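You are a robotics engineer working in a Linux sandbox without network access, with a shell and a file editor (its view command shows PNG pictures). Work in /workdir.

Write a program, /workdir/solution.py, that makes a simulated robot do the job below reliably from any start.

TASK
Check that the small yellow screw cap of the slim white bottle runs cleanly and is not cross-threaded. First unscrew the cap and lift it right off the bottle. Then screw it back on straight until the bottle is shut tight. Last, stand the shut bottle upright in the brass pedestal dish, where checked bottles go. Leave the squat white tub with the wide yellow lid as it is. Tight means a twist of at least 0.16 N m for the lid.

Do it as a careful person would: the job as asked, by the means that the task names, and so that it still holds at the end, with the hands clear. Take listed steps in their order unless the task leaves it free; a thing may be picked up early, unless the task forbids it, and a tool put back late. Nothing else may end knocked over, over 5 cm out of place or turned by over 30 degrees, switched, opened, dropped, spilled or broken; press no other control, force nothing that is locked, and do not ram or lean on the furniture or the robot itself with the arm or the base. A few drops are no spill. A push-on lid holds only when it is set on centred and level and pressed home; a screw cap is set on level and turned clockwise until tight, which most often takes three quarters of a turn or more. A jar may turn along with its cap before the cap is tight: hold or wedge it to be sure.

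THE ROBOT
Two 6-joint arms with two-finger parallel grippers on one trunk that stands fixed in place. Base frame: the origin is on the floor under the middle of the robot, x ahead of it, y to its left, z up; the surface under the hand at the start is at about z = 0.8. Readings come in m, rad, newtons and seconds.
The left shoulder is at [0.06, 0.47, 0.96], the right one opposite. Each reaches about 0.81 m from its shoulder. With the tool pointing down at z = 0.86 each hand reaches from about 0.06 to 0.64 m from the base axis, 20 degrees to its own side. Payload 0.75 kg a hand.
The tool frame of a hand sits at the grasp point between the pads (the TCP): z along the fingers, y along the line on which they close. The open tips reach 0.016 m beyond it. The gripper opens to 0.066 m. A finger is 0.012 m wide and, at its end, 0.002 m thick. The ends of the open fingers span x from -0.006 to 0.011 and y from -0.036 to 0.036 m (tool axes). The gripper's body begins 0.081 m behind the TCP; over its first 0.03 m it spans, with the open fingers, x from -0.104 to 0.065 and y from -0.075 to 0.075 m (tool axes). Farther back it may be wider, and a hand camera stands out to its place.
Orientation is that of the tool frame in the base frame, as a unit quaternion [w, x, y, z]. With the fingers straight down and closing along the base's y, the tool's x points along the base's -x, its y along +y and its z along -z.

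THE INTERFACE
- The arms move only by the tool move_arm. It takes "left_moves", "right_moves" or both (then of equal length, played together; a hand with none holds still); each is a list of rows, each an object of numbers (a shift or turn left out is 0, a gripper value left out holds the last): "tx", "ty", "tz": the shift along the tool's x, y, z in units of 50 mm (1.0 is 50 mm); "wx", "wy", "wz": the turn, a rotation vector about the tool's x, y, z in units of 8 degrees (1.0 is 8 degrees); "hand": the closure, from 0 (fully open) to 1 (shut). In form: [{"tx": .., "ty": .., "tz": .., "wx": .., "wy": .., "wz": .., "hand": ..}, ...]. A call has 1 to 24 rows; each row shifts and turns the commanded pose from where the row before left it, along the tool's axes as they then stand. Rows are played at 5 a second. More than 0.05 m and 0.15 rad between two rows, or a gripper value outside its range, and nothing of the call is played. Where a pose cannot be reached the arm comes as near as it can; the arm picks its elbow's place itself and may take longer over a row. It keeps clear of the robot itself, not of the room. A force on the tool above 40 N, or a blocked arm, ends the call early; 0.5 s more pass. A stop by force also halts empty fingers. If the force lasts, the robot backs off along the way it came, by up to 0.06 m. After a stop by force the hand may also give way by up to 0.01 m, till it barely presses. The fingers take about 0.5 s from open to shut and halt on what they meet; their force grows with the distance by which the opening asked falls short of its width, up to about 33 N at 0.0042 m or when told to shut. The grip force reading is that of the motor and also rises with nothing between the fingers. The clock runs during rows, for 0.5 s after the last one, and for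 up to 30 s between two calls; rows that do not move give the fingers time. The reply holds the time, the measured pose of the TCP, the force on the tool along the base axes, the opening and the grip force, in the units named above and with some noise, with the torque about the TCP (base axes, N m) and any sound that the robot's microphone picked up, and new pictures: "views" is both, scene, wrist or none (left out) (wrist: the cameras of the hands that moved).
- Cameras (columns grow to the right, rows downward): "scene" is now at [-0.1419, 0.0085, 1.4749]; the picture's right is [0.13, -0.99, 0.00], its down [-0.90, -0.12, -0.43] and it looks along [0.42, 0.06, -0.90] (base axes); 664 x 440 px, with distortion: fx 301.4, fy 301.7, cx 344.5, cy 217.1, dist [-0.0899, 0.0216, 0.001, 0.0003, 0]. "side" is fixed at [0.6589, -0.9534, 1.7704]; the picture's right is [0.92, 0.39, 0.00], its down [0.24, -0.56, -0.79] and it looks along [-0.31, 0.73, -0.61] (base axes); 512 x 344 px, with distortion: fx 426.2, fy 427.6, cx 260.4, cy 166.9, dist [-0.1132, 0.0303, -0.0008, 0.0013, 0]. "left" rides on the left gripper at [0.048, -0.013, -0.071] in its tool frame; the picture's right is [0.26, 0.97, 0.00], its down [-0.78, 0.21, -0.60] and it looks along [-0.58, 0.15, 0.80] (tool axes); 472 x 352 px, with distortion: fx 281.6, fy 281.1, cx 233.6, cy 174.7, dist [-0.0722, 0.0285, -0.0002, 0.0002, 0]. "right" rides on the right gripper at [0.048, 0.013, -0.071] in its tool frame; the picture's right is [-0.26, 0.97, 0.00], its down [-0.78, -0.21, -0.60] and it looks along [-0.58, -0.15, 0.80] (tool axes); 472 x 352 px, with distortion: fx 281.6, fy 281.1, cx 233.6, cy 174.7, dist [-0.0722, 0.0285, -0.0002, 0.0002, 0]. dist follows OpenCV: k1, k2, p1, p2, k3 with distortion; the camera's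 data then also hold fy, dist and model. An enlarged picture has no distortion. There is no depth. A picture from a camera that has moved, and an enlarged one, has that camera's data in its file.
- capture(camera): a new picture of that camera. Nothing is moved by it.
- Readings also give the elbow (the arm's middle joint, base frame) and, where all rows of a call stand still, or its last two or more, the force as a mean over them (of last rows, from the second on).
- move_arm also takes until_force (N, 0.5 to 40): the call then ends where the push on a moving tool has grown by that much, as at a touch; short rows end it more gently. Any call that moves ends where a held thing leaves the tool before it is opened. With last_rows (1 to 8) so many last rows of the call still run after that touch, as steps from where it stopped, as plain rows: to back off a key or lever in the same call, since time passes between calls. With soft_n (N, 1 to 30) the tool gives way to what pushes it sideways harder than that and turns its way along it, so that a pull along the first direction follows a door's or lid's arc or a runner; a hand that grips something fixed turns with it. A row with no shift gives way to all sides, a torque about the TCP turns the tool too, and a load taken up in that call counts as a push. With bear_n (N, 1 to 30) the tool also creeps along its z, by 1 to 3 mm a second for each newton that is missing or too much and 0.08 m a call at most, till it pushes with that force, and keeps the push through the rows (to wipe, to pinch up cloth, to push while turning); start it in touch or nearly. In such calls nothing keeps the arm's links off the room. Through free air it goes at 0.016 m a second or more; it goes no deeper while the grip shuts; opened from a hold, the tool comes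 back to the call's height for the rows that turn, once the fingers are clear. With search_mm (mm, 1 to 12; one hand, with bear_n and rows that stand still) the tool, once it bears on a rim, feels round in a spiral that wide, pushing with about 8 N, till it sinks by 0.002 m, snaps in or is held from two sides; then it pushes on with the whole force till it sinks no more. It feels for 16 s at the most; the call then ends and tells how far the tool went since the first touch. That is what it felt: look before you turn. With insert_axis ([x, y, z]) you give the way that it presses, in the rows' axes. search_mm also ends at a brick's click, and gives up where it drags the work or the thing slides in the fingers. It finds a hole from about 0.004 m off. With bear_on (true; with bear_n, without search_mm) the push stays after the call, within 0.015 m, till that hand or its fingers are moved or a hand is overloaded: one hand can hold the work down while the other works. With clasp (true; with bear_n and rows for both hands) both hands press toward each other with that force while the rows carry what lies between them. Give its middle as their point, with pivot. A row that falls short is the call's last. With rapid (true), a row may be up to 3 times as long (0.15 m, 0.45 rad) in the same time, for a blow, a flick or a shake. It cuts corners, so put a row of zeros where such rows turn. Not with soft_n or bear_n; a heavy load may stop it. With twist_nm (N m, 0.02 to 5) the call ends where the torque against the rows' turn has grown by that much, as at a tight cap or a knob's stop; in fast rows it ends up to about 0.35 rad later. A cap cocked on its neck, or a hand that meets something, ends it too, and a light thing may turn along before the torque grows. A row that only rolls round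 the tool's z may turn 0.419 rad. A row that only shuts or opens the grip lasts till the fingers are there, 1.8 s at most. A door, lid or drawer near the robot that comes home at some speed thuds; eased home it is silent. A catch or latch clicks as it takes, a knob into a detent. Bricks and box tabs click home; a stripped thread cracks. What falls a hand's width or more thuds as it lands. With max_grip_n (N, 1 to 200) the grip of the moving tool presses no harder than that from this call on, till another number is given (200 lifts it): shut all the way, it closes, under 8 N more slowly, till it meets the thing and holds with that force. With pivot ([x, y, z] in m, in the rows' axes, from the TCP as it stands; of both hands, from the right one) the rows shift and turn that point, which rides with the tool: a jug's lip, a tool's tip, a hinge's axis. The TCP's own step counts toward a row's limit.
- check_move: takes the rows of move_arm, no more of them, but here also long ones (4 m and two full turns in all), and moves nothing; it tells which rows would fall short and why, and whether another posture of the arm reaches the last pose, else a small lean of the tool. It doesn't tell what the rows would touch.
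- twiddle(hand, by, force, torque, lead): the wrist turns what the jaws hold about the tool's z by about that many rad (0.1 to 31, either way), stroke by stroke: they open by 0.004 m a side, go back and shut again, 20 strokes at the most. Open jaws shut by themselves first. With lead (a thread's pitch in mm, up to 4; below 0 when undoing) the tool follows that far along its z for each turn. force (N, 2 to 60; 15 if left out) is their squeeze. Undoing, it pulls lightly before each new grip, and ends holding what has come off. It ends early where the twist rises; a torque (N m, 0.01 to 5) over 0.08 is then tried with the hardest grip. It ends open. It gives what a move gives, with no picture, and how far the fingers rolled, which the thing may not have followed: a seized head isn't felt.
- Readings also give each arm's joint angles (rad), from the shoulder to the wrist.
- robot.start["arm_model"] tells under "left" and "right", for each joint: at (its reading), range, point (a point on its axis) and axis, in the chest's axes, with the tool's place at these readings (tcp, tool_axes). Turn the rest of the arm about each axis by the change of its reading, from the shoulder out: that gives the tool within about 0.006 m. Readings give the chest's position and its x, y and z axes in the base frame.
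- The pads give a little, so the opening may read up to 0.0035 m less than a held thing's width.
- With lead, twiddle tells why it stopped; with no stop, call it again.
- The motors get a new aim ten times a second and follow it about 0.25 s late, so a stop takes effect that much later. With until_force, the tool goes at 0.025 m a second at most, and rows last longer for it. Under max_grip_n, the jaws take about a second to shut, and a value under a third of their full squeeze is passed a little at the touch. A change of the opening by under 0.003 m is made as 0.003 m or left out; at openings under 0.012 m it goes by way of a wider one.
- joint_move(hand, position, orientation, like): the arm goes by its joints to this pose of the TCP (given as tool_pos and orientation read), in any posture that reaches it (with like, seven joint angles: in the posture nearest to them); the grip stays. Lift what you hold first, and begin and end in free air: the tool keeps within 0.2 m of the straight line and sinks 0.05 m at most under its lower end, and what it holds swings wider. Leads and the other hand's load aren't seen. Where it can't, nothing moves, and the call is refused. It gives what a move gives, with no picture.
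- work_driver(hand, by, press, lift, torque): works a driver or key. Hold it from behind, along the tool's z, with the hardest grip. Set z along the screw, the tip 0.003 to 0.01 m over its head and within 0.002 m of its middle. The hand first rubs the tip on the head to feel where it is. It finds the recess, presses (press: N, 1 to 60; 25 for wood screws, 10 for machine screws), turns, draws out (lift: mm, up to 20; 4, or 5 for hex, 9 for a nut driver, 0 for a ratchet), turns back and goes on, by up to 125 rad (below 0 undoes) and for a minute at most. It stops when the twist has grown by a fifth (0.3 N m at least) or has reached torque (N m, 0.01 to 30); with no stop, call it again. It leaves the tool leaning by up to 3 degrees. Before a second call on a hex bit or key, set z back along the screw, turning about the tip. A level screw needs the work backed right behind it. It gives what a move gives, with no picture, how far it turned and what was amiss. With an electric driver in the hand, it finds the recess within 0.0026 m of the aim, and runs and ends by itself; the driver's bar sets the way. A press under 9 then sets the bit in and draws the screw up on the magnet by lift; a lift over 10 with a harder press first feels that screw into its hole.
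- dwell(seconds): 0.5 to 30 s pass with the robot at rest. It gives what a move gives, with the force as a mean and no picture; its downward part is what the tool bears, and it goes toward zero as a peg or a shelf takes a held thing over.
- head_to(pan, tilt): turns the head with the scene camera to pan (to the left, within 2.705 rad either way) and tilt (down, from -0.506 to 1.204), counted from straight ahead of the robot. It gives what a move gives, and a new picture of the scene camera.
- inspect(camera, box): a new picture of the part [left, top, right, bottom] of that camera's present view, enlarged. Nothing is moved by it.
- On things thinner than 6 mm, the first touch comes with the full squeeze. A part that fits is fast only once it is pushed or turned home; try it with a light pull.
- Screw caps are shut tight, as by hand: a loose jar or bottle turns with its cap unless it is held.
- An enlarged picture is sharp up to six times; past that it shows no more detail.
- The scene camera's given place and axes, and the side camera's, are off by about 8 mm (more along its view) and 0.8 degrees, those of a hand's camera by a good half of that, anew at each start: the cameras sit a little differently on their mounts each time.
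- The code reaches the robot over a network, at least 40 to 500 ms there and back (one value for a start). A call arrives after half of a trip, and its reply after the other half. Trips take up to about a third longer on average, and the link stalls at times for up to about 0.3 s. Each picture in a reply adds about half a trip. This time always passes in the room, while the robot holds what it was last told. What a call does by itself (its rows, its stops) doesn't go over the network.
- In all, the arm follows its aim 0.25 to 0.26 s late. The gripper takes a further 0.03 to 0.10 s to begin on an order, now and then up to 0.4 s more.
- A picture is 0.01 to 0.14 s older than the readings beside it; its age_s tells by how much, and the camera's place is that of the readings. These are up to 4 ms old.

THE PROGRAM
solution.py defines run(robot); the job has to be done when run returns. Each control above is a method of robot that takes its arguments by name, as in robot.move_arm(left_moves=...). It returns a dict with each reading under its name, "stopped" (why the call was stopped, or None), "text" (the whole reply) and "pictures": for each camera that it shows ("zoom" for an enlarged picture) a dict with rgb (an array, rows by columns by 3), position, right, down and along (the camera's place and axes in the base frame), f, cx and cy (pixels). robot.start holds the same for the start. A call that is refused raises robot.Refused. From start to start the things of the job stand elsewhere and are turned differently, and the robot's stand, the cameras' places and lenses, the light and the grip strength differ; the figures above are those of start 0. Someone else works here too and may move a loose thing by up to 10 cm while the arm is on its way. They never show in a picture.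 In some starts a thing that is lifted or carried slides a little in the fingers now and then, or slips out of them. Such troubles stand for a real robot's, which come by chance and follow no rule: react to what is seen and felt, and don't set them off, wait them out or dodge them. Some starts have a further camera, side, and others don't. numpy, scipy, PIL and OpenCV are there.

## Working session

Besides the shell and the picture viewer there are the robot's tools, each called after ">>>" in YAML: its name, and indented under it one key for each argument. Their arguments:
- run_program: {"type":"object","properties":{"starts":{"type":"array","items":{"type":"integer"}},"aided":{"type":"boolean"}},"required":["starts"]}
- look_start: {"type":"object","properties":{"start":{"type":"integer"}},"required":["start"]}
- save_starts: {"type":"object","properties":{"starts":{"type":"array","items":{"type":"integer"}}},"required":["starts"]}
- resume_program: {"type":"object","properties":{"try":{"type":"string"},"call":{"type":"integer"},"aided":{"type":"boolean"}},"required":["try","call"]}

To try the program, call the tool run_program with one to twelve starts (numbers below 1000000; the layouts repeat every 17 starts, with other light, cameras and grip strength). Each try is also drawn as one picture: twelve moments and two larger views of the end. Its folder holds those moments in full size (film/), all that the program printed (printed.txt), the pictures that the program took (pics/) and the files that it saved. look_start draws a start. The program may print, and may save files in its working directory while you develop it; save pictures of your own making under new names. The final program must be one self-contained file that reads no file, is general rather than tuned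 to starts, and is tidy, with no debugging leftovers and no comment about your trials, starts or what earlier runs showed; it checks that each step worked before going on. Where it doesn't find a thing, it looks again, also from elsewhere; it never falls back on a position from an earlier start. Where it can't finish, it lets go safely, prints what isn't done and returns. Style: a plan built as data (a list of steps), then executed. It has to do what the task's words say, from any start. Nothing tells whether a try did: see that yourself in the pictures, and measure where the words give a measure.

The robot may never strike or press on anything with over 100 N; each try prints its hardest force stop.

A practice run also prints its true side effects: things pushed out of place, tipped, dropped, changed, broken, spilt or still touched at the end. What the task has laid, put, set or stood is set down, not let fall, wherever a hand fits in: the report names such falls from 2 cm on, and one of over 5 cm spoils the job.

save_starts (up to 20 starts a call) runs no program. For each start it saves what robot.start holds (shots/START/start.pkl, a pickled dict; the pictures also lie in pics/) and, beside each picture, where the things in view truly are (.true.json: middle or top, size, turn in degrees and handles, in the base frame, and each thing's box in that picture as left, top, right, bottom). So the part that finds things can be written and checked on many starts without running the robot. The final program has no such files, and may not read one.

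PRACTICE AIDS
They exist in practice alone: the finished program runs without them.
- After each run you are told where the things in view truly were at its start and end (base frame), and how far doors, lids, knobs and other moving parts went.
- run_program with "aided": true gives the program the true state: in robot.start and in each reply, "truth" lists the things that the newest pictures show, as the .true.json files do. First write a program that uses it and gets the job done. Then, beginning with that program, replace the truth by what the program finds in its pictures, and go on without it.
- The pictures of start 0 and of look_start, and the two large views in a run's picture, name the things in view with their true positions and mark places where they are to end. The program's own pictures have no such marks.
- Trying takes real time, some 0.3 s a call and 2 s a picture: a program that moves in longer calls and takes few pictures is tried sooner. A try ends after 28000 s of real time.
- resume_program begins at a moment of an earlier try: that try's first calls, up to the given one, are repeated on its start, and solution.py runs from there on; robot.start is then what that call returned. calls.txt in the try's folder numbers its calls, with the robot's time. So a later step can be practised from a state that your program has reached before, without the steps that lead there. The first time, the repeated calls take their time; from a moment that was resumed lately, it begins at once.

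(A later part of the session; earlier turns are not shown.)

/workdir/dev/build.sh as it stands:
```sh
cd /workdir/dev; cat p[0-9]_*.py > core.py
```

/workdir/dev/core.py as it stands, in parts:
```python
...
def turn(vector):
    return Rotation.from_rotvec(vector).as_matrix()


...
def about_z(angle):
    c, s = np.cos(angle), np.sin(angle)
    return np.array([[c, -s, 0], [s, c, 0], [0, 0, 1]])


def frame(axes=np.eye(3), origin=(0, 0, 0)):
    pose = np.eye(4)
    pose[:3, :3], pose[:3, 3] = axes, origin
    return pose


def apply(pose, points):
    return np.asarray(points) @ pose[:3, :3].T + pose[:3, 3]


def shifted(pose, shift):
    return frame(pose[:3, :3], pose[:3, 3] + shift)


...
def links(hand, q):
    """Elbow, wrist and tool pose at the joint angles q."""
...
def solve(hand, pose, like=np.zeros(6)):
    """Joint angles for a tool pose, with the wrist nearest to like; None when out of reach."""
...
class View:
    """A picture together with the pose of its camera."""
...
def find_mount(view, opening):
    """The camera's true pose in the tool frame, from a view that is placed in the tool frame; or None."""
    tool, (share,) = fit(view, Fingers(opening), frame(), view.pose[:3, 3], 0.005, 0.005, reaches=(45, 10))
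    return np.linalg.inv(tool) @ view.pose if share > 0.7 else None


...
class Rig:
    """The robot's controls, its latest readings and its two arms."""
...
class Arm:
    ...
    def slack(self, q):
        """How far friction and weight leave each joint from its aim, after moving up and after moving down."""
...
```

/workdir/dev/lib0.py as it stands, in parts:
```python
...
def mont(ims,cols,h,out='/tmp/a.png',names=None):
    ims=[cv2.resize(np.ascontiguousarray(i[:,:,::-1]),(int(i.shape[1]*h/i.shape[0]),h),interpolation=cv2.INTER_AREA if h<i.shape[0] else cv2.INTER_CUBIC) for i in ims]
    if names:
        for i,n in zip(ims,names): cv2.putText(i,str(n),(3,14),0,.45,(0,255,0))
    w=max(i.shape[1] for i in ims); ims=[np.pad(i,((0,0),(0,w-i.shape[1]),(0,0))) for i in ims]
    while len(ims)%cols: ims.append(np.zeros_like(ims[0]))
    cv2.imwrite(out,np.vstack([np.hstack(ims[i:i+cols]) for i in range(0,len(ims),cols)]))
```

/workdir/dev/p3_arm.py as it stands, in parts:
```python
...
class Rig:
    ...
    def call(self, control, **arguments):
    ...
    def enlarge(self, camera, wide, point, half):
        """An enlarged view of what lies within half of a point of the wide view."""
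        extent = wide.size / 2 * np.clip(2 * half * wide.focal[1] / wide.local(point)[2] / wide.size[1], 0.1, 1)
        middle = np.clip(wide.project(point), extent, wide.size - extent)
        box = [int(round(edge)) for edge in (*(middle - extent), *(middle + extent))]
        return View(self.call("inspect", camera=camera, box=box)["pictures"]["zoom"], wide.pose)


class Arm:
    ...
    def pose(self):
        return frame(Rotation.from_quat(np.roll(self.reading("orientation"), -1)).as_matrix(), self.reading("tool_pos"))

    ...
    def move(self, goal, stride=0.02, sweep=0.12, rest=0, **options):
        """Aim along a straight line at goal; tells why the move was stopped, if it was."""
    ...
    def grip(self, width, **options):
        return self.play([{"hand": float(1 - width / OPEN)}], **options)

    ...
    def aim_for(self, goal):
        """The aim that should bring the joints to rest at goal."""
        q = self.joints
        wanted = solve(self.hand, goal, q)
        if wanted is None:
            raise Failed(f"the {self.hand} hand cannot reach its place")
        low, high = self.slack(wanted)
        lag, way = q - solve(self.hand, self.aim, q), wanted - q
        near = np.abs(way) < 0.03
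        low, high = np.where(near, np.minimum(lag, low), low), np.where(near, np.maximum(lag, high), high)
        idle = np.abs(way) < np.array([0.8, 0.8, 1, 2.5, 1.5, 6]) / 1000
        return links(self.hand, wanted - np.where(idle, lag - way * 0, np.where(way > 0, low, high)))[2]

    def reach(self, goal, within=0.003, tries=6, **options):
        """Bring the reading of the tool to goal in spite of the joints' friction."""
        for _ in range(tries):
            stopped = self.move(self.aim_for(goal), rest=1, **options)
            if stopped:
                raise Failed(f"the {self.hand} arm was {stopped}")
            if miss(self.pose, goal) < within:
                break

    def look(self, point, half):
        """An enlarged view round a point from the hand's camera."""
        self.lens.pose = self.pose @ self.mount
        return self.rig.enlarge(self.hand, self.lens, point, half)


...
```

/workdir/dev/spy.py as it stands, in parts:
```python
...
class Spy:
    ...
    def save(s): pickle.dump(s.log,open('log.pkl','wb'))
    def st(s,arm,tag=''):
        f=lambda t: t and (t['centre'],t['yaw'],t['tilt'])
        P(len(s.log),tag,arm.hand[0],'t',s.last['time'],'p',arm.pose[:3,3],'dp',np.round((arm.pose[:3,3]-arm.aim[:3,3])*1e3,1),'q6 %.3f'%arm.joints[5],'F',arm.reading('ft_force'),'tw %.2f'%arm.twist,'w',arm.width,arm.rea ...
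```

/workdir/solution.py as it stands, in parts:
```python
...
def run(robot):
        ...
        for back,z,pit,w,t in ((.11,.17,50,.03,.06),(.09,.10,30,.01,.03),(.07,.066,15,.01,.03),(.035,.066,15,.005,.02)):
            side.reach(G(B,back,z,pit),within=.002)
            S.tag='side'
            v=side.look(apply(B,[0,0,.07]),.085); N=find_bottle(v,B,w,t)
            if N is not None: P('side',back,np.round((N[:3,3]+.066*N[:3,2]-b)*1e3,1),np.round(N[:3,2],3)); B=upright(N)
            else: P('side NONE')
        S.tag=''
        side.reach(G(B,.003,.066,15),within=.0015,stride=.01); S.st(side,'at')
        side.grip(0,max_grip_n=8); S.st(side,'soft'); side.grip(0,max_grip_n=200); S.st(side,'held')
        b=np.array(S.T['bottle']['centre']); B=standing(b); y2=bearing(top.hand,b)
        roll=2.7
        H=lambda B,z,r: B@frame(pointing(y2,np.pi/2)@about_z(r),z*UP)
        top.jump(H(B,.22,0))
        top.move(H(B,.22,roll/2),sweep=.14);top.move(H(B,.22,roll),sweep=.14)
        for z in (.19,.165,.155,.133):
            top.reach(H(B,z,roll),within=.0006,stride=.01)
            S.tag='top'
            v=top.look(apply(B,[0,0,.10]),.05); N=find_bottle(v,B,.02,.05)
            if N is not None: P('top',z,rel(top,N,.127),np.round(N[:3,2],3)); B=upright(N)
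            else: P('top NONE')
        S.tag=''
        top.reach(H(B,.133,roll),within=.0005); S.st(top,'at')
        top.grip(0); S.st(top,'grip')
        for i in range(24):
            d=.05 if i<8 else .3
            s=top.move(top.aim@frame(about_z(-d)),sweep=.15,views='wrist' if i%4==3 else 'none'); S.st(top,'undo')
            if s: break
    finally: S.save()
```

View /workdir/runs/008_start0/film.png

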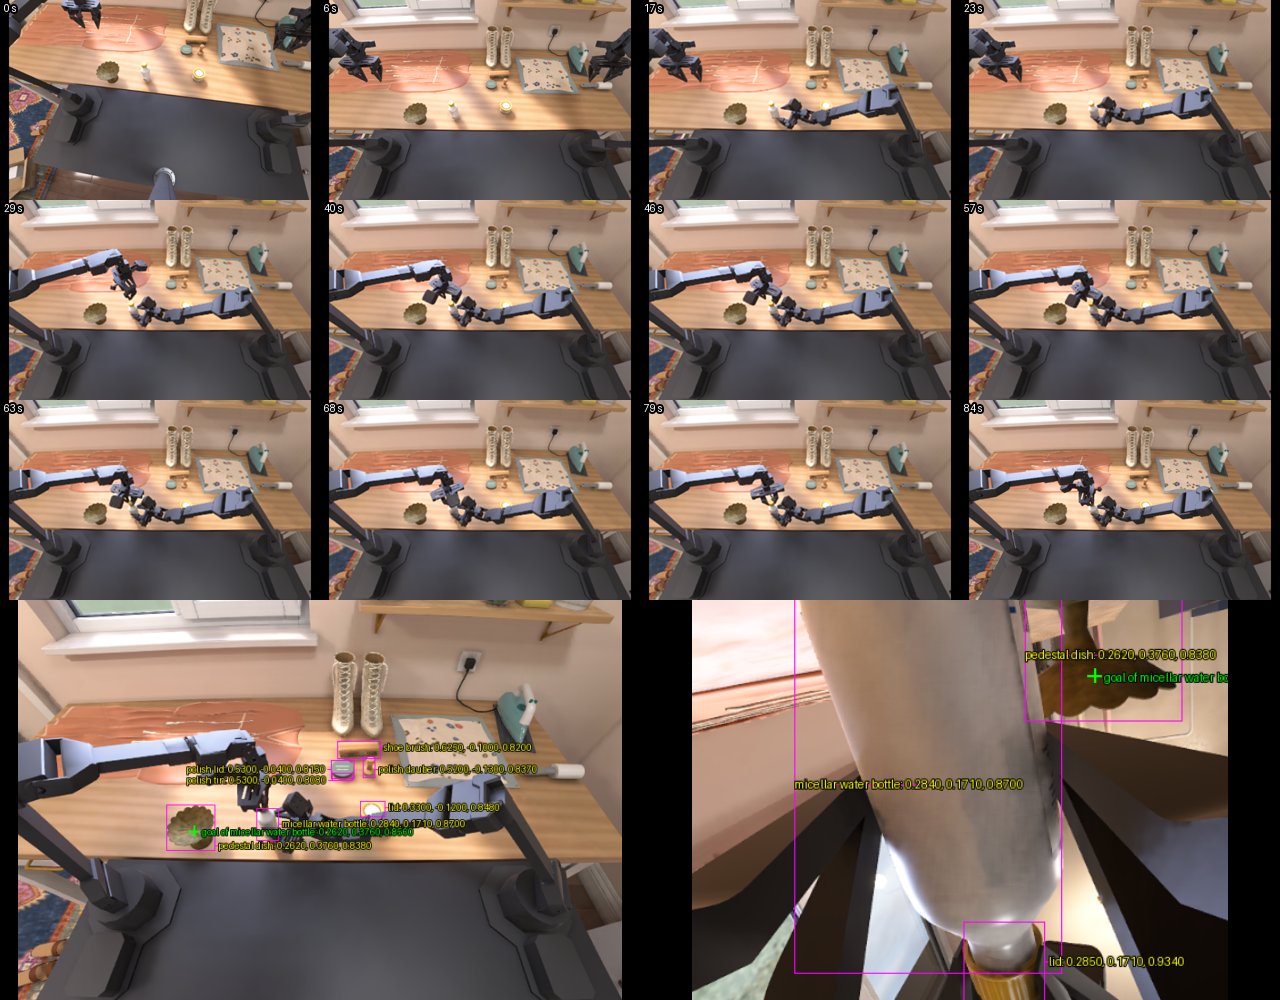

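```bash
cd /workdir/dev; cat > replay.py <<'EOF'
import numpy as np, pickle, core as C
from scipy.spatial.transform import Rotation as Ro
np.set_printoptions(precision=4,suppress=True,linewidth=200)
def load(run): return pickle.load(open(f'/workdir/runs/{run}/log.pkl','rb'))
def meas(r,h): return C.frame(Ro.from_quat(np.roll(r[h+'_orientation'],-1)).as_matrix(),r[h+'_tool_pos'])
def joints(r,h): return C.solve(h,meas(r,h),np.delete(r[h+'_joint angles'],2))
def aims(log):
    aim={}
    for l in log:
        kw=l['kw']; r=l['last']
        if l['call']=='joint_move': aim[kw['hand']]=C.frame(Ro.from_quat(np.roll(kw['orientation'],-1)).as_matrix(),kw['position'])
        if l['call']=='move_arm':
            for h in C.HANDS:
                if h+'_moves' in kw and h in aim:
                    for w in kw[h+'_moves']:
                        aim[h]=aim[h]@C.frame(C.turn(np.radians(8)*np.array([w.get(k,0) for k in('wx','wy','wz')])),[.05*w.get(k,0) for k in('tx','ty','tz')])
                    if l['r']['stopped']: aim[h]=meas(r,h)
        yield l,dict(aim)
EOF
cat > /tmp/f.py <<'EOF'
import sys; sys.path.insert(0,'/workdir/dev')
from replay import *
log=load('008_start0'); last={}
for i,(l,aim) in enumerate(aims(log)):
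    if l['call'] not in('move_arm','joint_move') or i>54: continue
    for h in aim:
        q=joints(l['last'],h); e=q-C.solve(h,aim[h],q); mv=(h+'_moves' in l['kw']) or l['kw'].get('hand')==h
        if h in last and (mv or h=='right' and i%5==0):
            lo,hi=C.Arm.slack(type('A',(),{'hand':h}),q)
            print(i+1,h[0],'*' if mv else ' ',l['last']['time'],'dq',np.round((q-last[h])*1e3,1),'e',np.round(e*1e3,1),'hi',np.round(hi[1:3]*1e3,1))
        last[h]=q
EOF
python3 /tmp/f.py
```

```text
8 r * 8.6 dq [ 1346.9   658.4  -345.9     3.1 -1002.9   115.3] e [-2.8  0.9 17.6 -1.   6.8 -0.6] hi [37.  14.9]
9 r * 10.1 dq [   2.6   43.4   86.2    2.6 -152.1   -2.2] e [-3.   3.4 -1.3  0.6  7.3 -3.3] hi [37.2 14.5]
11 r * 11.9 dq [  -9.2  126.9  276.1  -11.6 -745.1    1.2] e [ 2.5  1.5 -0.7  6.5 10.8 -4.5] hi [35.8 12.2]
13 r * 13.4 dq [ -14.8  190.7    7.9  -25.1 -434.5    7.6] e [-0.   2.8  6.2 -0.6  5.  -0.6] hi [36.  10.4]
14 r * 14.4 dq [ 3.8  0.2 -2.1 10.5  1.  -5.7] e [-0.7  3.3 15.3  1.4  7.9 -2.3] hi [36.  10.4]
15 r * 15.5 dq [-1.7  1.4 -6.1 -9.7 -3.7  6.1] e [ 1.6  5.2 14.1 -4.3  7.2  2. ] hi [36.2 10.5]
17 r * 17.0 dq [   3.3   74.5 -158.3   16.1   91.1   -5.1] e [-0.8  3.9 16.6  6.4 -1.3 -1.3] hi [38.6 11.4]
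18 r * 18.2 dq [  0.9   0.4  -6.8 -12.1   2.9   2. ] e [ 4.1 40.5 14.9  5.   2.4 -2.6] hi [38.7 11.4]
20 r * 20.1 dq [  -2.4   78.8 -159.6    4.8   84.3   -0.3] e [ 2.4  6.4 15.9 10.5 -2.4 -7.9] hi [40.9 12.2]
21 r * 21.5 dq [  1.4  -0.1  -5.5 -14.9   7.3  17.5] e [-2.3 44.8 14.1  1.2  4.6  4.4] hi [41.  12.3]
22 r * 22.6 dq [-0.2 -1.   1.7  1.6 -3.6 -7. ] e [-2.8 47.5  0.8 -9.7  8.   9.6] hi [41.  12.3]
23 r * 23.6 dq [  1.2   0.8  -0.6  10.2 -11.9 -11.4] e [-2.1 51.1  0.  -7.3 -0.5  3.5] hi [41.  12.3]
24 r * 25.8 dq [ 0.2 -1.2  0.4  0.4  0.8 -0.3] e [-1.9 49.9  0.5 -6.9  0.3  3.2] hi [41.  12.3]
25 r * 27.2 dq [-0.3 -1.6  2.2 -0.6 -0.6  0.4] e [-2.2 48.2  2.7 -7.5 -0.3  3.6] hi [40.9 12.3]
26 l * 29.2 dq [1048.2  416.6 -170.5   -0.7 -243.6  123.7] e [-3.2  2.2 11.2 -1.   7.2 -1.5] hi [29.8 13.6]
26 r   29.2 dq [ 0.1 -0.8  0.8  0.3 -0.  -0.2] e [-2.1 47.5  3.5 -7.2 -0.3  3.4] hi [40.9 12.3]
27 l * 31.9 dq [    2.7     2.2    -3.1     2.4    -7.  -1343.6] e [-0.5  4.3  8.   1.4  0.2  4.9] hi [29.9 13.6]
28 l * 34.6 dq [    1.5     2.7    -3.     -2.8     1.8 -1347.4] e [ 1.   7.   5.1 -1.4  2.   7.5] hi [29.9 13.6]
29 l * 36.0 dq [  -1.4   10.3   74.9    1.7 -102.1  -14.3] e [ 1.6  3.   0.7 -1.1 -0.   0.7] hi [29.9 13.5]
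30 l * 37.0 dq [-0.7  1.1 -0.4  1.   3.7  3. ] e [ 0.5  4.7 -0.1  0.2 -1.4 -6.8] hi [29.9 13.5]
32 l * 38.7 dq [-12.2  10.7  50.1  41.3 -58.8 -23.7] e [ 4.2 -1.4  0.5 -3.9  3.5  3.4] hi [29.8 13.2]
33 l * 39.8 dq [-2.6  5.9  3.2  3.9 -4.4  0.4] e [ 3.7  0.6  3.3 -1.9 -0.4  4.2] hi [29.8 13.2]
34 l * 41.0 dq [-2.3  0.8 -4.2 -0.1  3.5 -2.1] e [ 1.  32.7 11.8  0.1 -2.4  2.8] hi [29.9 13.2]
35 l * 42.0 dq [ 1.2 -4.8  3.8  0.4 -1.7 -5.2] e [-3.5 30.7  3.3  2.4 -4.5 -3.7] hi [29.8 13.2]
37 l * 43.7 dq [  2.3   7.   18.   -3.1 -32.8  10.2] e [-2.5 -1.4  2.2  2.6 -1.2  1.1] hi [29.8 13.1]
38 l * 44.7 dq [-1.6  5.8 -1.3 -1.1  4.  -1.3] e [ 1.4  0.4 12.9  1.8 -2.2  4.5] hi [29.8 13.1]
39 l * 46.0 dq [-1.  -0.  -2.1 -1.7  3.6 -8.6] e [-0.3 31.7 10.7 -0.8  1.1 -0.6] hi [29.9 13.1]
40 l * 47.0 dq [ 1.6 -1.8  0.7  5.  -2.8  6.3] e [-2.1 31.8 -0.5  0.4  3.5  0.5] hi [29.8 13.1]
41 l * 48.0 dq [ 1.1 -1.2  1.9 -2.5 -3.9  1.8] e [-1.2 30.6 -0.2  0.3  0.2  3.4] hi [29.8 13.1]
41 r   48.0 dq [ 0.   0.2 -0.   0.  -0.2 -0. ] e [-0.6 40.7  6.2 -4.5 -0.1  2.1] hi [40.9 12.3]
42 l * 49.2 dq [-0.6  0.4  0.5 -0.4  1.9 -0.5] e [ 2.4  1.7  0.7 -0.2 -3.4  5.8] hi [29.8 13.1]
44 l * 50.9 dq [  0.9  26.5  37.3   0.2 -58.   -6. ] e [-4.1  3.4 -2.9  2.   6.6  0.6] hi [29.9 12.8]
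45 l * 52.0 dq [  3.8  -0.2  10.6  -4.1 -12.5   4.9] e [-2.4 31.3  3.8  0.2 -2.2  0.3] hi [29.8 12.8]
46 l * 53.0 dq [-1.6 -0.  -2.8  1.3  4.4  2.4] e [ 2.1 32.9 16.6 -0.5 -6.6  2.3] hi [29.8 12.8]
46 r   53.0 dq [ 0.  -0.2  0.  -0.   0.2  0. ] e [-0.1 39.9  5.8 -1.4 -0.3 -1.2] hi [40.9 12.3]
47 l * 54.1 dq [-1.2 -0.7 -7.7  1.6  7.2 -1.5] e [ 1.  33.7 12.8  0.4 -3.9  3. ] hi [29.9 12.8]
48 l * 55.1 dq [ 0.6 -2.7  5.8 -0.9 -7.3 -5.6] e [-2.5 31.8  2.9  0.5 -1.6 -2. ] hi [29.8 12.8]
50 l * 56.4 dq [-1.6 -1.5  1.6 -1.3 -1.7  5.2] e [  2.7  -2.   20.7   0.5 -13.2   0.3] hi [29.8 12.8]
51 l * 57.4 dq [ -0.1   8.1 -13.7  -0.3  18.4   0.5] e [ 3.2  1.6 14.9  0.1 -6.1  3.2] hi [29.9 12.8]
51 r   57.4 dq [ 0.  -0.5  0.1 -0.   0.4  0. ] e [ 0.3 38.2  5.4 -0.7  1.9 -1.7] hi [40.9 12.3]
52 l * 58.6 dq [-0.5  0.6 -1.5 -0.   0.9 -0.4] e [ 2.8  2.1 13.4  0.1 -5.2  2.7] hi [30.  12.8]
53 l * 59.5 dq [-0.   0.3 -0.4  0.2 -0.5 32.9] e [  2.8   2.4  13.    0.3  -5.7 -14.4] hi [30.  12.8]
54 l * 60.3 dq [-0.4 -0.4  0.1  0.3 -0.5 38.4] e [  2.4   2.1  13.2   0.6  -6.2 -26. ] hi [30.  12.8]
55 l * 61.1 dq [-0.9  0.2 -0.6  1.7  1.  49.5] e [  1.5   2.3  12.6   2.3  -5.2 -26.5] hi [30.  12.8]
```

```bash
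cd /workdir/dev; python3 - <<'EOF'
s=open('p3_arm.py').read()
s=s.replace("np.where(idle, lag - way * 0, np.where","np.where(idle, lag, np.where").replace("rest=1, **options)\n            if stopped","rest=3, **options)\n            if stopped")
s=s.replace('''    def look(self, point, half):''','''    def relax(self, share=0.5):
        """Aim so that the joints stay where they are: ready to sink at share 0, ready to rise at share 1."""
        q = self.joints
        low, high = self.slack(q)
        lag = (low + high) / 2
        lag[1] = low[1] + share * (high[1] - low[1])
        self.move(links(self.hand, q - lag)[2], stride=0.04)

    def look(self, point, half):''')
open('p3_arm.py','w').write(s)
s=open('../solution.py').read()
s=s.replace("S.st(side,'held')","S.st(side,'held'); side.relax(.15); S.st(side,'relaxed')")
s=s.replace("for z in (.19,.165,.155,.133):","for z in (.19,.16,.133):").replace("within=.0006,stride=.01","within=.001,stride=.01,tries=3").replace("top.reach(H(B,.133,roll),within=.0005)","top.reach(H(B,.133,roll),within=.001,tries=3); top.relax()")
i=s.index("        for i in range(24):")
s=s[:i]+'''        S.st(side,'side')
        rollby=lambda d,dz=0,**k: top.move(top.aim@frame(about_z(d),[0,0,dz]),sweep=.14,**k)
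        rollby(-2.7,-.0015);rollby(-2.7,-.0015); S.st(top,'undo')
        top.grip(.04); rollby(2.7); rollby(2.7)
        S.tag='top2'; v=top.look(apply(B,[0,0,.10]),.05)
        top.grip(0); S.st(top,'grip'); top.relax(1); rollby(0,-.003); S.st(top,'pull')
        z0=top.pose[2,3]
        for i in range(18):
            s=rollby(-.3,-.0002); S.st(top,'undo')
            if s: break
        at=top.pose
        S.tag='off'
        for dz in (.01,.02,.035,.05):
            top.reach(shifted(at,dz*B[:3,2]),within=.001,tries=2); S.st(top,'lift')
            v=top.look(apply(B,[0,0,.125+dz/2]),.04)
            v=side.look(apply(B,[0,0,.125+dz/2]),.04)
            sc=View(rig.call('capture',camera='scene')['pictures']['scene']); rig.enlarge('scene',sc,apply(B,[0,0,.13]),.06)
            if 'side' in robot.start['pictures']:
                sc=View(robot.start['pictures']['side']); rig.enlarge('side',sc,apply(B,[0,0,.13]),.06)
        S.st(side,'side')
    finally: S.save()
'''
open('../solution.py','w').write(s)
EOF
sh build.sh
```

```text
(no output)
```

>>> run_program:
  starts: [0]
  aided: true

```text
start 0: the program ran to its end; ended at 113 s after 95 calls; force stops 0; side effects: nail remover is still touched; nail remover/cap is still touched; picture: runs/009_start0/film.png
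truly, at the start (base frame, m): micellar water bottle middle [0.286, 0.172, 0.866], turned 171.0 degrees; pedestal dish top [0.262, 0.376, 0.856], turned 107.0 degrees; pedestal dish middle [0.262, 0.376, 0.838], turned 107.0 degrees; lid middle [0.286, 0.172, 0.927], turned 171.0 degrees; neck scarf middle [0.661, -0.451, 0.805], its own corners [[0.482, -0.262, 0.809], [0.478, -0.609, 0.805], [0.82, -0.625, 0.812], [0.825, -0.279, 0.805]], 100% lying open; fourth bench drawer middle [0.408, -0.568, 0.673], slid to 0.0 (shut 0.0, open 0.34); right yoke tassel cord middle [0.624, 0.511, 0.805]; lid middle [0.33, -0.12, 0.848], turned -90.0 degrees; polish dauber middle [0.52, -0.13, 0.837], turned -90.0 degrees; body butter jar middle [0.33, -0.12, 0.825], turned -90.0 degrees; lint roller middle [0.52, -0.78, 0.826], turned -90.0 degrees; right neck tassel cord middle [0.696, 0.535, 0.805]
truly, at the end (base frame, m): micellar water bottle middle [0.286, 0.173, 0.867], turned 174.0 degrees; pedestal dish top [0.262, 0.376, 0.856], turned 107.0 degrees; lid middle [0.288, 0.175, 0.991], turned 75.0 degrees; pedestal dish middle [0.262, 0.376, 0.838], turned 107.0 degrees; lid middle [0.33, -0.12, 0.848], turned -90.0 degrees; body butter jar middle [0.33, -0.12, 0.825], turned -90.0 degrees; polish lid middle [0.53, -0.04, 0.815], turned -90.0 degrees; polish tin middle [0.53, -0.04, 0.808], turned -90.0 degrees; polish dauber middle [0.52, -0.13, 0.837], turned -90.0 degrees; shoe brush middle [0.625, -0.1, 0.82], turned -85.0 degrees
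truly, parts that move: fourth bench drawer slides from 0 (shut) to 340 (open) mm: 0 at the start, 0 to 0 on the way, 0 at the end; second bench drawer slides from 0 (shut) to 340 (open) mm: 0 at the start, 0 to 0 on the way, 0 at the end
```

```bash
cd /workdir/runs/009_start0; cut -c1-230 out.txt; cd /workdir/dev; cat > show.py <<'EOF'
import sys; sys.path.insert(0,'/workdir/dev')
from replay import *
from lib0 import mont
run,tags,cols,h=sys.argv[1],sys.argv[2].split(','),int(sys.argv[3]),int(sys.argv[4])
log=load(run); ims=[];names=[]
for i,l in enumerate(log):
    if (l['tag'] in tags or str(i+1) in tags or tags==['all']) and (l['call']=='inspect' or str(i+1) in tags):
        for p in l['r']['pictures'].values(): ims.append(p['rgb']); names.append(f"{i+1} {l['kw'].get('camera')}")
mont(ims,cols,h,names=names); print(len(ims))
EOF
python3 show.py 009_start0 off 4 260
```

```text
left mount [-1.8  0.1  2.6]
right mount [-0.6 -0.   5.5]
side 0.11 [ 2.8 -6.9 -4.3] [-0.005  0.009  1.   ]
side 0.09 [ 7.5 -8.2 -5.8] [-0.001  0.037  0.999]
side NONE
side NONE
21 at r t 25.1 p [0.2937 0.1604 0.8596] dp [ -0.1  -4.4 -30.6] q6 0.002 F [ 7.3 17.5 -6.9] tw -0.03 w 0.066 0.1 B ([0.286, 0.172, 0.866], 171.0, 0) C ([0.286, 0.172, 0.927], 171.0, 0)
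22 soft r t 27.4 p [0.2932 0.1603 0.8597] dp [ -0.6  -4.5 -30.5] q6 -0.008 F [ 5.2 13.2 -2.1] tw -0.05 w 0.0467 5.3 B ([0.286, 0.172, 0.867], 171.0, 0) C ([0.286, 0.172, 0.928], 171.0, 0)
23 held r t 28.7 p [0.2932 0.1601 0.8597] dp [ -0.6  -4.7 -30.5] q6 -0.003 F [ 5.1 11.4 -2. ] tw -0.04 w 0.0461 30.9 B ([0.286, 0.172, 0.867], 171.0, 0) C ([0.286, 0.172, 0.928], 171.0, 0)
24 relaxed r t 29.6 p [0.2932 0.16   0.8597] dp [-0.9 -2.5 -8.4] q6 -0.007 F [-0.5 -1.6  4.3] tw 0.01 w 0.0461 31.3 B ([0.286, 0.172, 0.866], 171.0, 0) C ([0.286, 0.172, 0.927], 171.0, 0)
top 0.19 (array([-4. ,  2.9, 61. ]), array([ 0.027, -0.036, -0.999])) [0.04  0.022 0.999]
top 0.16 (array([ 0.6, -1. , 33.1]), array([ 0.002, -0.002, -1.   ])) [0.036 0.021 0.999]
top 0.133 (array([ 1.2, -1.6,  5.3]), array([-0.001, -0.002, -1.   ])) [0.037 0.022 0.999]
39 at l t 51.2 p [0.2836 0.1728 0.935 ] dp [-1.3  2.1 -7.9] q6 -2.737 F [ 0.6 -0.2 -0.9] tw -0.03 w 0.066 0.1 B ([0.286, 0.172, 0.867], 171.0, 0) C ([0.286, 0.172, 0.928], 171.0, 0)
40 grip l t 52.5 p [0.2832 0.1727 0.9351] dp [-1.7  2.  -7.8] q6 -2.738 F [-4.2  3.7  0.2] tw -0.02 w 0.0263 33.2 B ([0.286, 0.172, 0.867], 171.0, 0) C ([0.286, 0.173, 0.928], 171.0, 0)
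40 side r t 52.5 p [0.2934 0.1607 0.8598] dp [-0.7 -1.8 -8.3] q6 -0.005 F [-3.4 -4.5  3.2] tw 0.03 w 0.0461 30.9 B ([0.286, 0.172, 0.867], 171.0, 0) C ([0.286, 0.173, 0.928], 171.0, 0)
42 undo l t 61.7 p [0.2835 0.1729 0.9385] dp [-1.5  2.1 -7.4] q6 2.655 F [-1.5  2.3 -3.4] tw 0.07 w 0.0263 32.4 B ([0.285, 0.173, 0.867], 174.0, 0) C ([0.285, 0.172, 0.931], 120.0, 0)
47 grip l t 73.3 p [0.2841 0.1726 0.9394] dp [-0.9  1.8 -6.5] q6 -2.733 F [ 2.5 -2.7  0.3] tw 0.01 w 0.0261 32.9 B ([0.285, 0.173, 0.867], 174.0, 0) C ([0.286, 0.173, 0.931], 122.0, 1)
49 pull l t 75.0 p [0.2835 0.173  0.9412] dp [ -2.3   2.3 -14.3] q6 -2.733 F [-0.2 -1.3 -8.1] tw -0.03 w 0.0261 33.2 B ([0.285, 0.173, 0.867], 174.0, 0) C ([0.285, 0.173, 0.932], 122.0, 1)
50 undo l t 76.3 p [0.2837 0.1735 0.9417] dp [ -2.1   2.8 -14. ] q6 -2.436 F [ 0.7 -0.6 -7.7] tw 0.01 w 0.0261 33.2 B ([0.285, 0.173, 0.867], 174.0, 0) C ([0.286, 0.174, 0.933], 139.0, 1)
51 undo l t 77.6 p [0.2839 0.1731 0.9423] dp [ -1.9   2.4 -13.6] q6 -2.134 F [ 3.1 -3.  -4.8] tw 0.00 w 0.0261 32.8 B ([0.285, 0.173, 0.867], 174.0, 0) C ([0.286, 0.174, 0.934], 156.0, 1)
52 undo l t 79.0 p [0.2834 0.1729 0.9429] dp [ -2.4   2.2 -13.2] q6 -1.837 F [ 2.1 -3.2 -5.2] tw 0.03 w 0.0261 33.7 B ([0.285, 0.173, 0.867], 174.0, 0) C ([0.285, 0.173, 0.934], 173.0, 1)
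53 undo l t 80.2 p [0.2832 0.1728 0.9433] dp [ -2.6   2.1 -13. ] q6 -1.539 F [ 4.1 -5.7 -4.7] tw 0.02 w 0.0261 32.3 B ([0.285, 0.173, 0.867], 174.0, 0) C ([0.285, 0.173, 0.935], -169.0, 1)
54 undo l t 81.4 p [0.2833 0.1723 0.9438] dp [ -2.5   1.6 -12.7] q6 -1.238 F [ 7.4 -9.2 -1.3] tw 0.03 w 0.0261 32.5 B ([0.285, 0.173, 0.867], 174.0, 0) C ([0.285, 0.173, 0.935], -149.0, 1)
55 undo l t 82.7 p [0.2841 0.1729 0.9444] dp [ -1.7   2.2 -12.3] q6 -0.944 F [-0.2 -1.8 -6.5] tw 0.04 w 0.0261 32.7 B ([0.285, 0.173, 0.867], 174.0, 0) C ([0.286, 0.174, 0.936], -132.0, 1)
56 undo l t 84.0 p [0.2838 0.1731 0.9448] dp [ -2.    2.4 -12.1] q6 -0.644 F [-0.5 -1.7 -6.8] tw 0.03 w 0.0261 33.3 B ([0.285, 0.173, 0.867], 174.0, 0) C ([0.286, 0.174, 0.936], -115.0, 1)
57 undo l t 85.2 p [0.2842 0.1732 0.9452] dp [ -1.6   2.4 -11.9] q6 -0.346 F [-0.1 -1.2 -6.9] tw 0.00 w 0.0261 32.7 B ([0.285, 0.173, 0.867], 174.0, 0) C ([0.286, 0.174, 0.936], -98.0, 1)
58 undo l t 86.5 p [0.284  0.173  0.9455] dp [ -1.8   2.2 -11.8] q6 -0.041 F [-0.6 -0.6 -6.9] tw 0.02 w 0.0261 32.9 B ([0.285, 0.173, 0.867], 174.0, 0) C ([0.285, 0.174, 0.937], -80.0, 0)
59 undo l t 87.7 p [0.2841 0.1729 0.9457] dp [ -1.7   2.1 -11.8] q6 0.259 F [ 2.1 -3.1 -5.4] tw 0.03 w 0.0261 33.8 B ([0.285, 0.173, 0.867], 174.0, 0) C ([0.285, 0.174, 0.937], -63.0, 0)
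60 undo l t 88.9 p [0.2842 0.1732 0.946 ] dp [ -1.6   2.4 -11.7] q6 0.562 F [ 0.8 -2.4 -6.2] tw 0.08 w 0.0261 32.7 B ([0.285, 0.173, 0.867], 174.0, 0) C ([0.285, 0.174, 0.937], -46.0, 0)
61 undo l t 90.2 p [0.2839 0.1731 0.9466] dp [ -1.9   2.3 -11.3] q6 0.859 F [ 2.6 -2.4 -5.8] tw 0.07 w 0.0261 33.3 B ([0.285, 0.173, 0.867], 174.0, 0) C ([0.285, 0.174, 0.938], -29.0, 1)
62 undo l t 91.4 p [0.2842 0.1734 0.9469] dp [ -1.6   2.6 -11.2] q6 1.157 F [-0.6 -0.7 -8.5] tw 0.04 w 0.0261 33.1 B ([0.285, 0.173, 0.867], 174.0, 0) C ([0.285, 0.174, 0.938], -12.0, 1)
63 undo l t 92.7 p [0.2841 0.1734 0.9474] dp [ -1.7   2.6 -10.9] q6 1.459 F [ 0.3 -0.4 -5.9] tw 0.05 w 0.0261 32.8 B ([0.286, 0.173, 0.867], 174.0, 0) C ([0.285, 0.173, 0.939], 5.0, 1)
64 undo l t 93.9 p [0.2839 0.1735 0.9478] dp [ -1.9   2.7 -10.7] q6 1.761 F [ 0.1  1.  -6.3] tw 0.04 w 0.026 32.9 B ([0.286, 0.173, 0.867], 174.0, 0) C ([0.285, 0.174, 0.939], 23.0, 1)
65 undo l t 95.1 p [0.2841 0.1733 0.948 ] dp [ -1.7   2.5 -10.7] q6 2.063 F [ 0.4  0.1 -7.6] tw 0.05 w 0.026 33.1 B ([0.286, 0.173, 0.867], 174.0, 0) C ([0.285, 0.173, 0.939], 40.0, 1)
66 undo l t 96.4 p [0.2841 0.1733 0.9484] dp [ -1.7   2.5 -10.5] q6 2.365 F [-1.1  1.8 -7.7] tw 0.05 w 0.026 32.9 B ([0.286, 0.173, 0.867], 174.0, 0) C ([0.286, 0.173, 0.94], 57.0, 1)
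67 undo l t 97.6 p [0.2841 0.1732 0.9489] dp [ -1.7   2.4 -10.2] q6 2.662 F [-0.2  1.2 -6.7] tw 0.02 w 0.026 32.8 B ([0.286, 0.173, 0.867], 174.0, 0) C ([0.286, 0.173, 0.94], 74.0, 1)
69 lift l t 100.5 p [0.2838 0.174  0.9608] dp [-2.3  1.4  0.7] q6 2.668 F [ 2.5 -3.6  4.9] tw -0.00 w 0.026 33.2 B ([0.286, 0.173, 0.867], 174.0, 0) C ([0.286, 0.174, 0.952], 75.0, 1)
76 lift l t 104.5 p [0.2859 0.1724 0.9717] dp [-1.5  0.1 -9.5] q6 2.663 F [  9.4 -12.4   1.2] tw 0.02 w 0.026 32.6 B ([0.286, 0.173, 0.867], 174.0, 0) C ([0.288, 0.172, 0.963], 74.0, 1)
83 lift l t 108.4 p [0.2853 0.1736 0.9855] dp [-0.1  0.9  0.4] q6 2.663 F [ 3.4 -2.1  5.6] tw -0.01 w 0.026 33.1 B ([0.286, 0.173, 0.867], 174.0, 0) C ([0.287, 0.173, 0.977], 75.0, 1)
90 lift l t 112.4 p [0.286  0.1752 1.0003] dp [-0.4  2.3  0.2] q6 2.660 F [ 2.4 -4.3  6. ] tw -0.02 w 0.026 32.9 B ([0.286, 0.173, 0.867], 174.0, 0) C ([0.288, 0.175, 0.991], 75.0, 1)
95 side r t 112.4 p [0.293  0.1613 0.8595] dp [-1.1 -1.2 -8.6] q6 -0.006 F [-0.1  0.   3.4] tw -0.04 w 0.0458 30.3 B ([0.286, 0.173, 0.867], 174.0, 0) C ([0.288, 0.175, 0.991], 75.0, 1)
16
```

View /tmp/a.png

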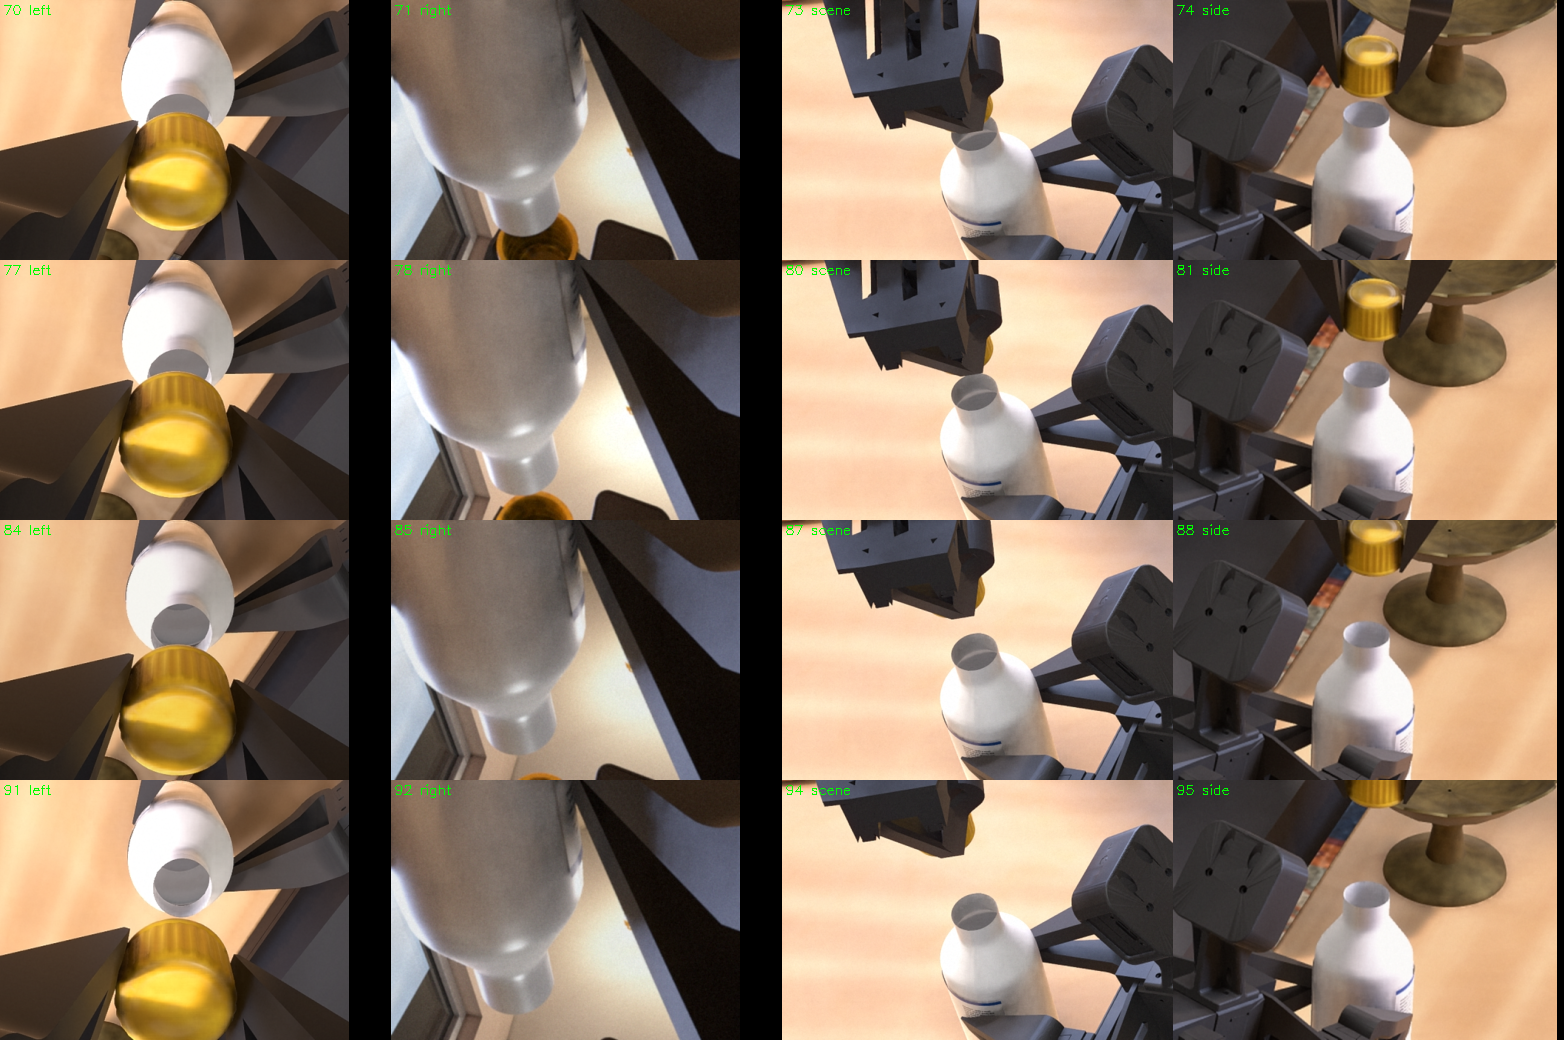

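```bash
cd /workdir/dev; cat >> replay.py <<'EOF'
def rig_at(S,run,call,mounts=None):
    """rebuild a Rig for resume_program"""
    log=load(run); start=pickle.load(open('/workdir/shots/%s/start.pkl'%run.split('start')[1],'rb'))
    now=S.start; S.start=start; rig=C.Rig(S); S.start=now
    for i,(l,aim) in enumerate(aims(log)):
        if i+1==call: break
    rig.readings=l['last']; S.last=l['last']; S.T=l['T']
    for a in rig.arms:
        a.aim=aim[a.hand]
        for k in log:
            if k['call']=='inspect' and k['kw']['camera']==a.hand:
                m=C.find_mount(C.View(k['r']['pictures']['zoom'],a.mount),k['last'][a.hand+'_gripper_width'])
                if m is not None: a.mount=m
                break
    return rig,log
EOF
cp ../solution.py exp1.py
cat > ../solution.py <<'EOF'
import sys; sys.path.insert(0,'/workdir/dev')
from core import *
from spy import *
from replay import rig_at, meas
def run(robot):
    S=Spy(robot); rig,log=rig_at(S,'009_start0',95); top,side=rig.arms
    try:
        at=meas(log[66]['last'],'left'); ax=-at[:3,2]
        rollby=lambda d,dz=0,**k: top.move(top.aim@frame(about_z(d),[0,0,dz]),sweep=.14,**k)
        top.reach(shifted(at,.02*ax),within=.001,tries=2); S.st(top,'above')
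        top.reach(shifted(at,.008*ax),within=.001,tries=3); S.st(top,'above')
        top.relax(0); S.st(top,'relaxed')
        for i in range(9):
            rollby(0,.002,rest=2); S.st(top,'down')
        for k in range(3):
          for i in range(18):
            s=rollby(.3 if abs(top.twist)<.12 else .05,.00017); S.st(top,'do')
            if s or abs(top.twist)>.4: return
          top.grip(.04); top.relax(.5); rollby(-2.7); rollby(-2.7); top.grip(0); top.relax(0); S.st(top,'regrip')
    finally: S.save()
EOF
tail -3 ../runs/009_start0/calls.txt | cut -c1-200
```

```text
93 112.9 s capture
94 113.1 s inspect
95 113.3 s inspect
```

>>> resume_program:
  try: "009_start0"
  call: 95
  aided: true

```text
start 0: the program ran to its end; ended at 181 s after 50 calls; force stops 0; side effects: nail remover is still touched; nail remover/cap is still touched; picture: runs/010_start0/film.png
truly, at the start (base frame, m): micellar water bottle middle [0.286, 0.172, 0.866], turned 171.0 degrees; pedestal dish top [0.262, 0.376, 0.856], turned 107.0 degrees; pedestal dish middle [0.262, 0.376, 0.838], turned 107.0 degrees; lid middle [0.286, 0.172, 0.927], turned 171.0 degrees; neck scarf middle [0.661, -0.451, 0.805], its own corners [[0.482, -0.262, 0.809], [0.478, -0.609, 0.805], [0.82, -0.625, 0.812], [0.825, -0.279, 0.805]], 100% lying open; fourth bench drawer middle [0.408, -0.568, 0.673], slid to 0.0 (shut 0.0, open 0.34); right yoke tassel cord middle [0.624, 0.511, 0.805]; lid middle [0.33, -0.12, 0.848], turned -90.0 degrees; polish dauber middle [0.52, -0.13, 0.837], turned -90.0 degrees; body butter jar middle [0.33, -0.12, 0.825], turned -90.0 degrees; lint roller middle [0.52, -0.78, 0.826], turned -90.0 degrees; right neck tassel cord middle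 [0.696, 0.535, 0.805]
truly, at the end (base frame, m): micellar water bottle middle [0.288, 0.172, 0.867], turned 174.0 degrees; pedestal dish top [0.262, 0.376, 0.856], turned 107.0 degrees; lid middle [0.289, 0.171, 0.928], turned -39.0 degrees; pedestal dish middle [0.262, 0.376, 0.838], turned 107.0 degrees; lid middle [0.33, -0.12, 0.848], turned -90.0 degrees; body butter jar middle [0.33, -0.12, 0.825], turned -90.0 degrees; polish lid middle [0.53, -0.04, 0.815], turned -90.0 degrees; polish tin middle [0.53, -0.04, 0.808], turned -90.0 degrees; polish dauber middle [0.52, -0.13, 0.837], turned -90.0 degrees; shoe brush middle [0.625, -0.1, 0.82], turned -85.0 degrees
truly, parts that move: fourth bench drawer slides from 0 (shut) to 340 (open) mm: 0 at the start, 0 to 0 on the way, 0 at the end
```

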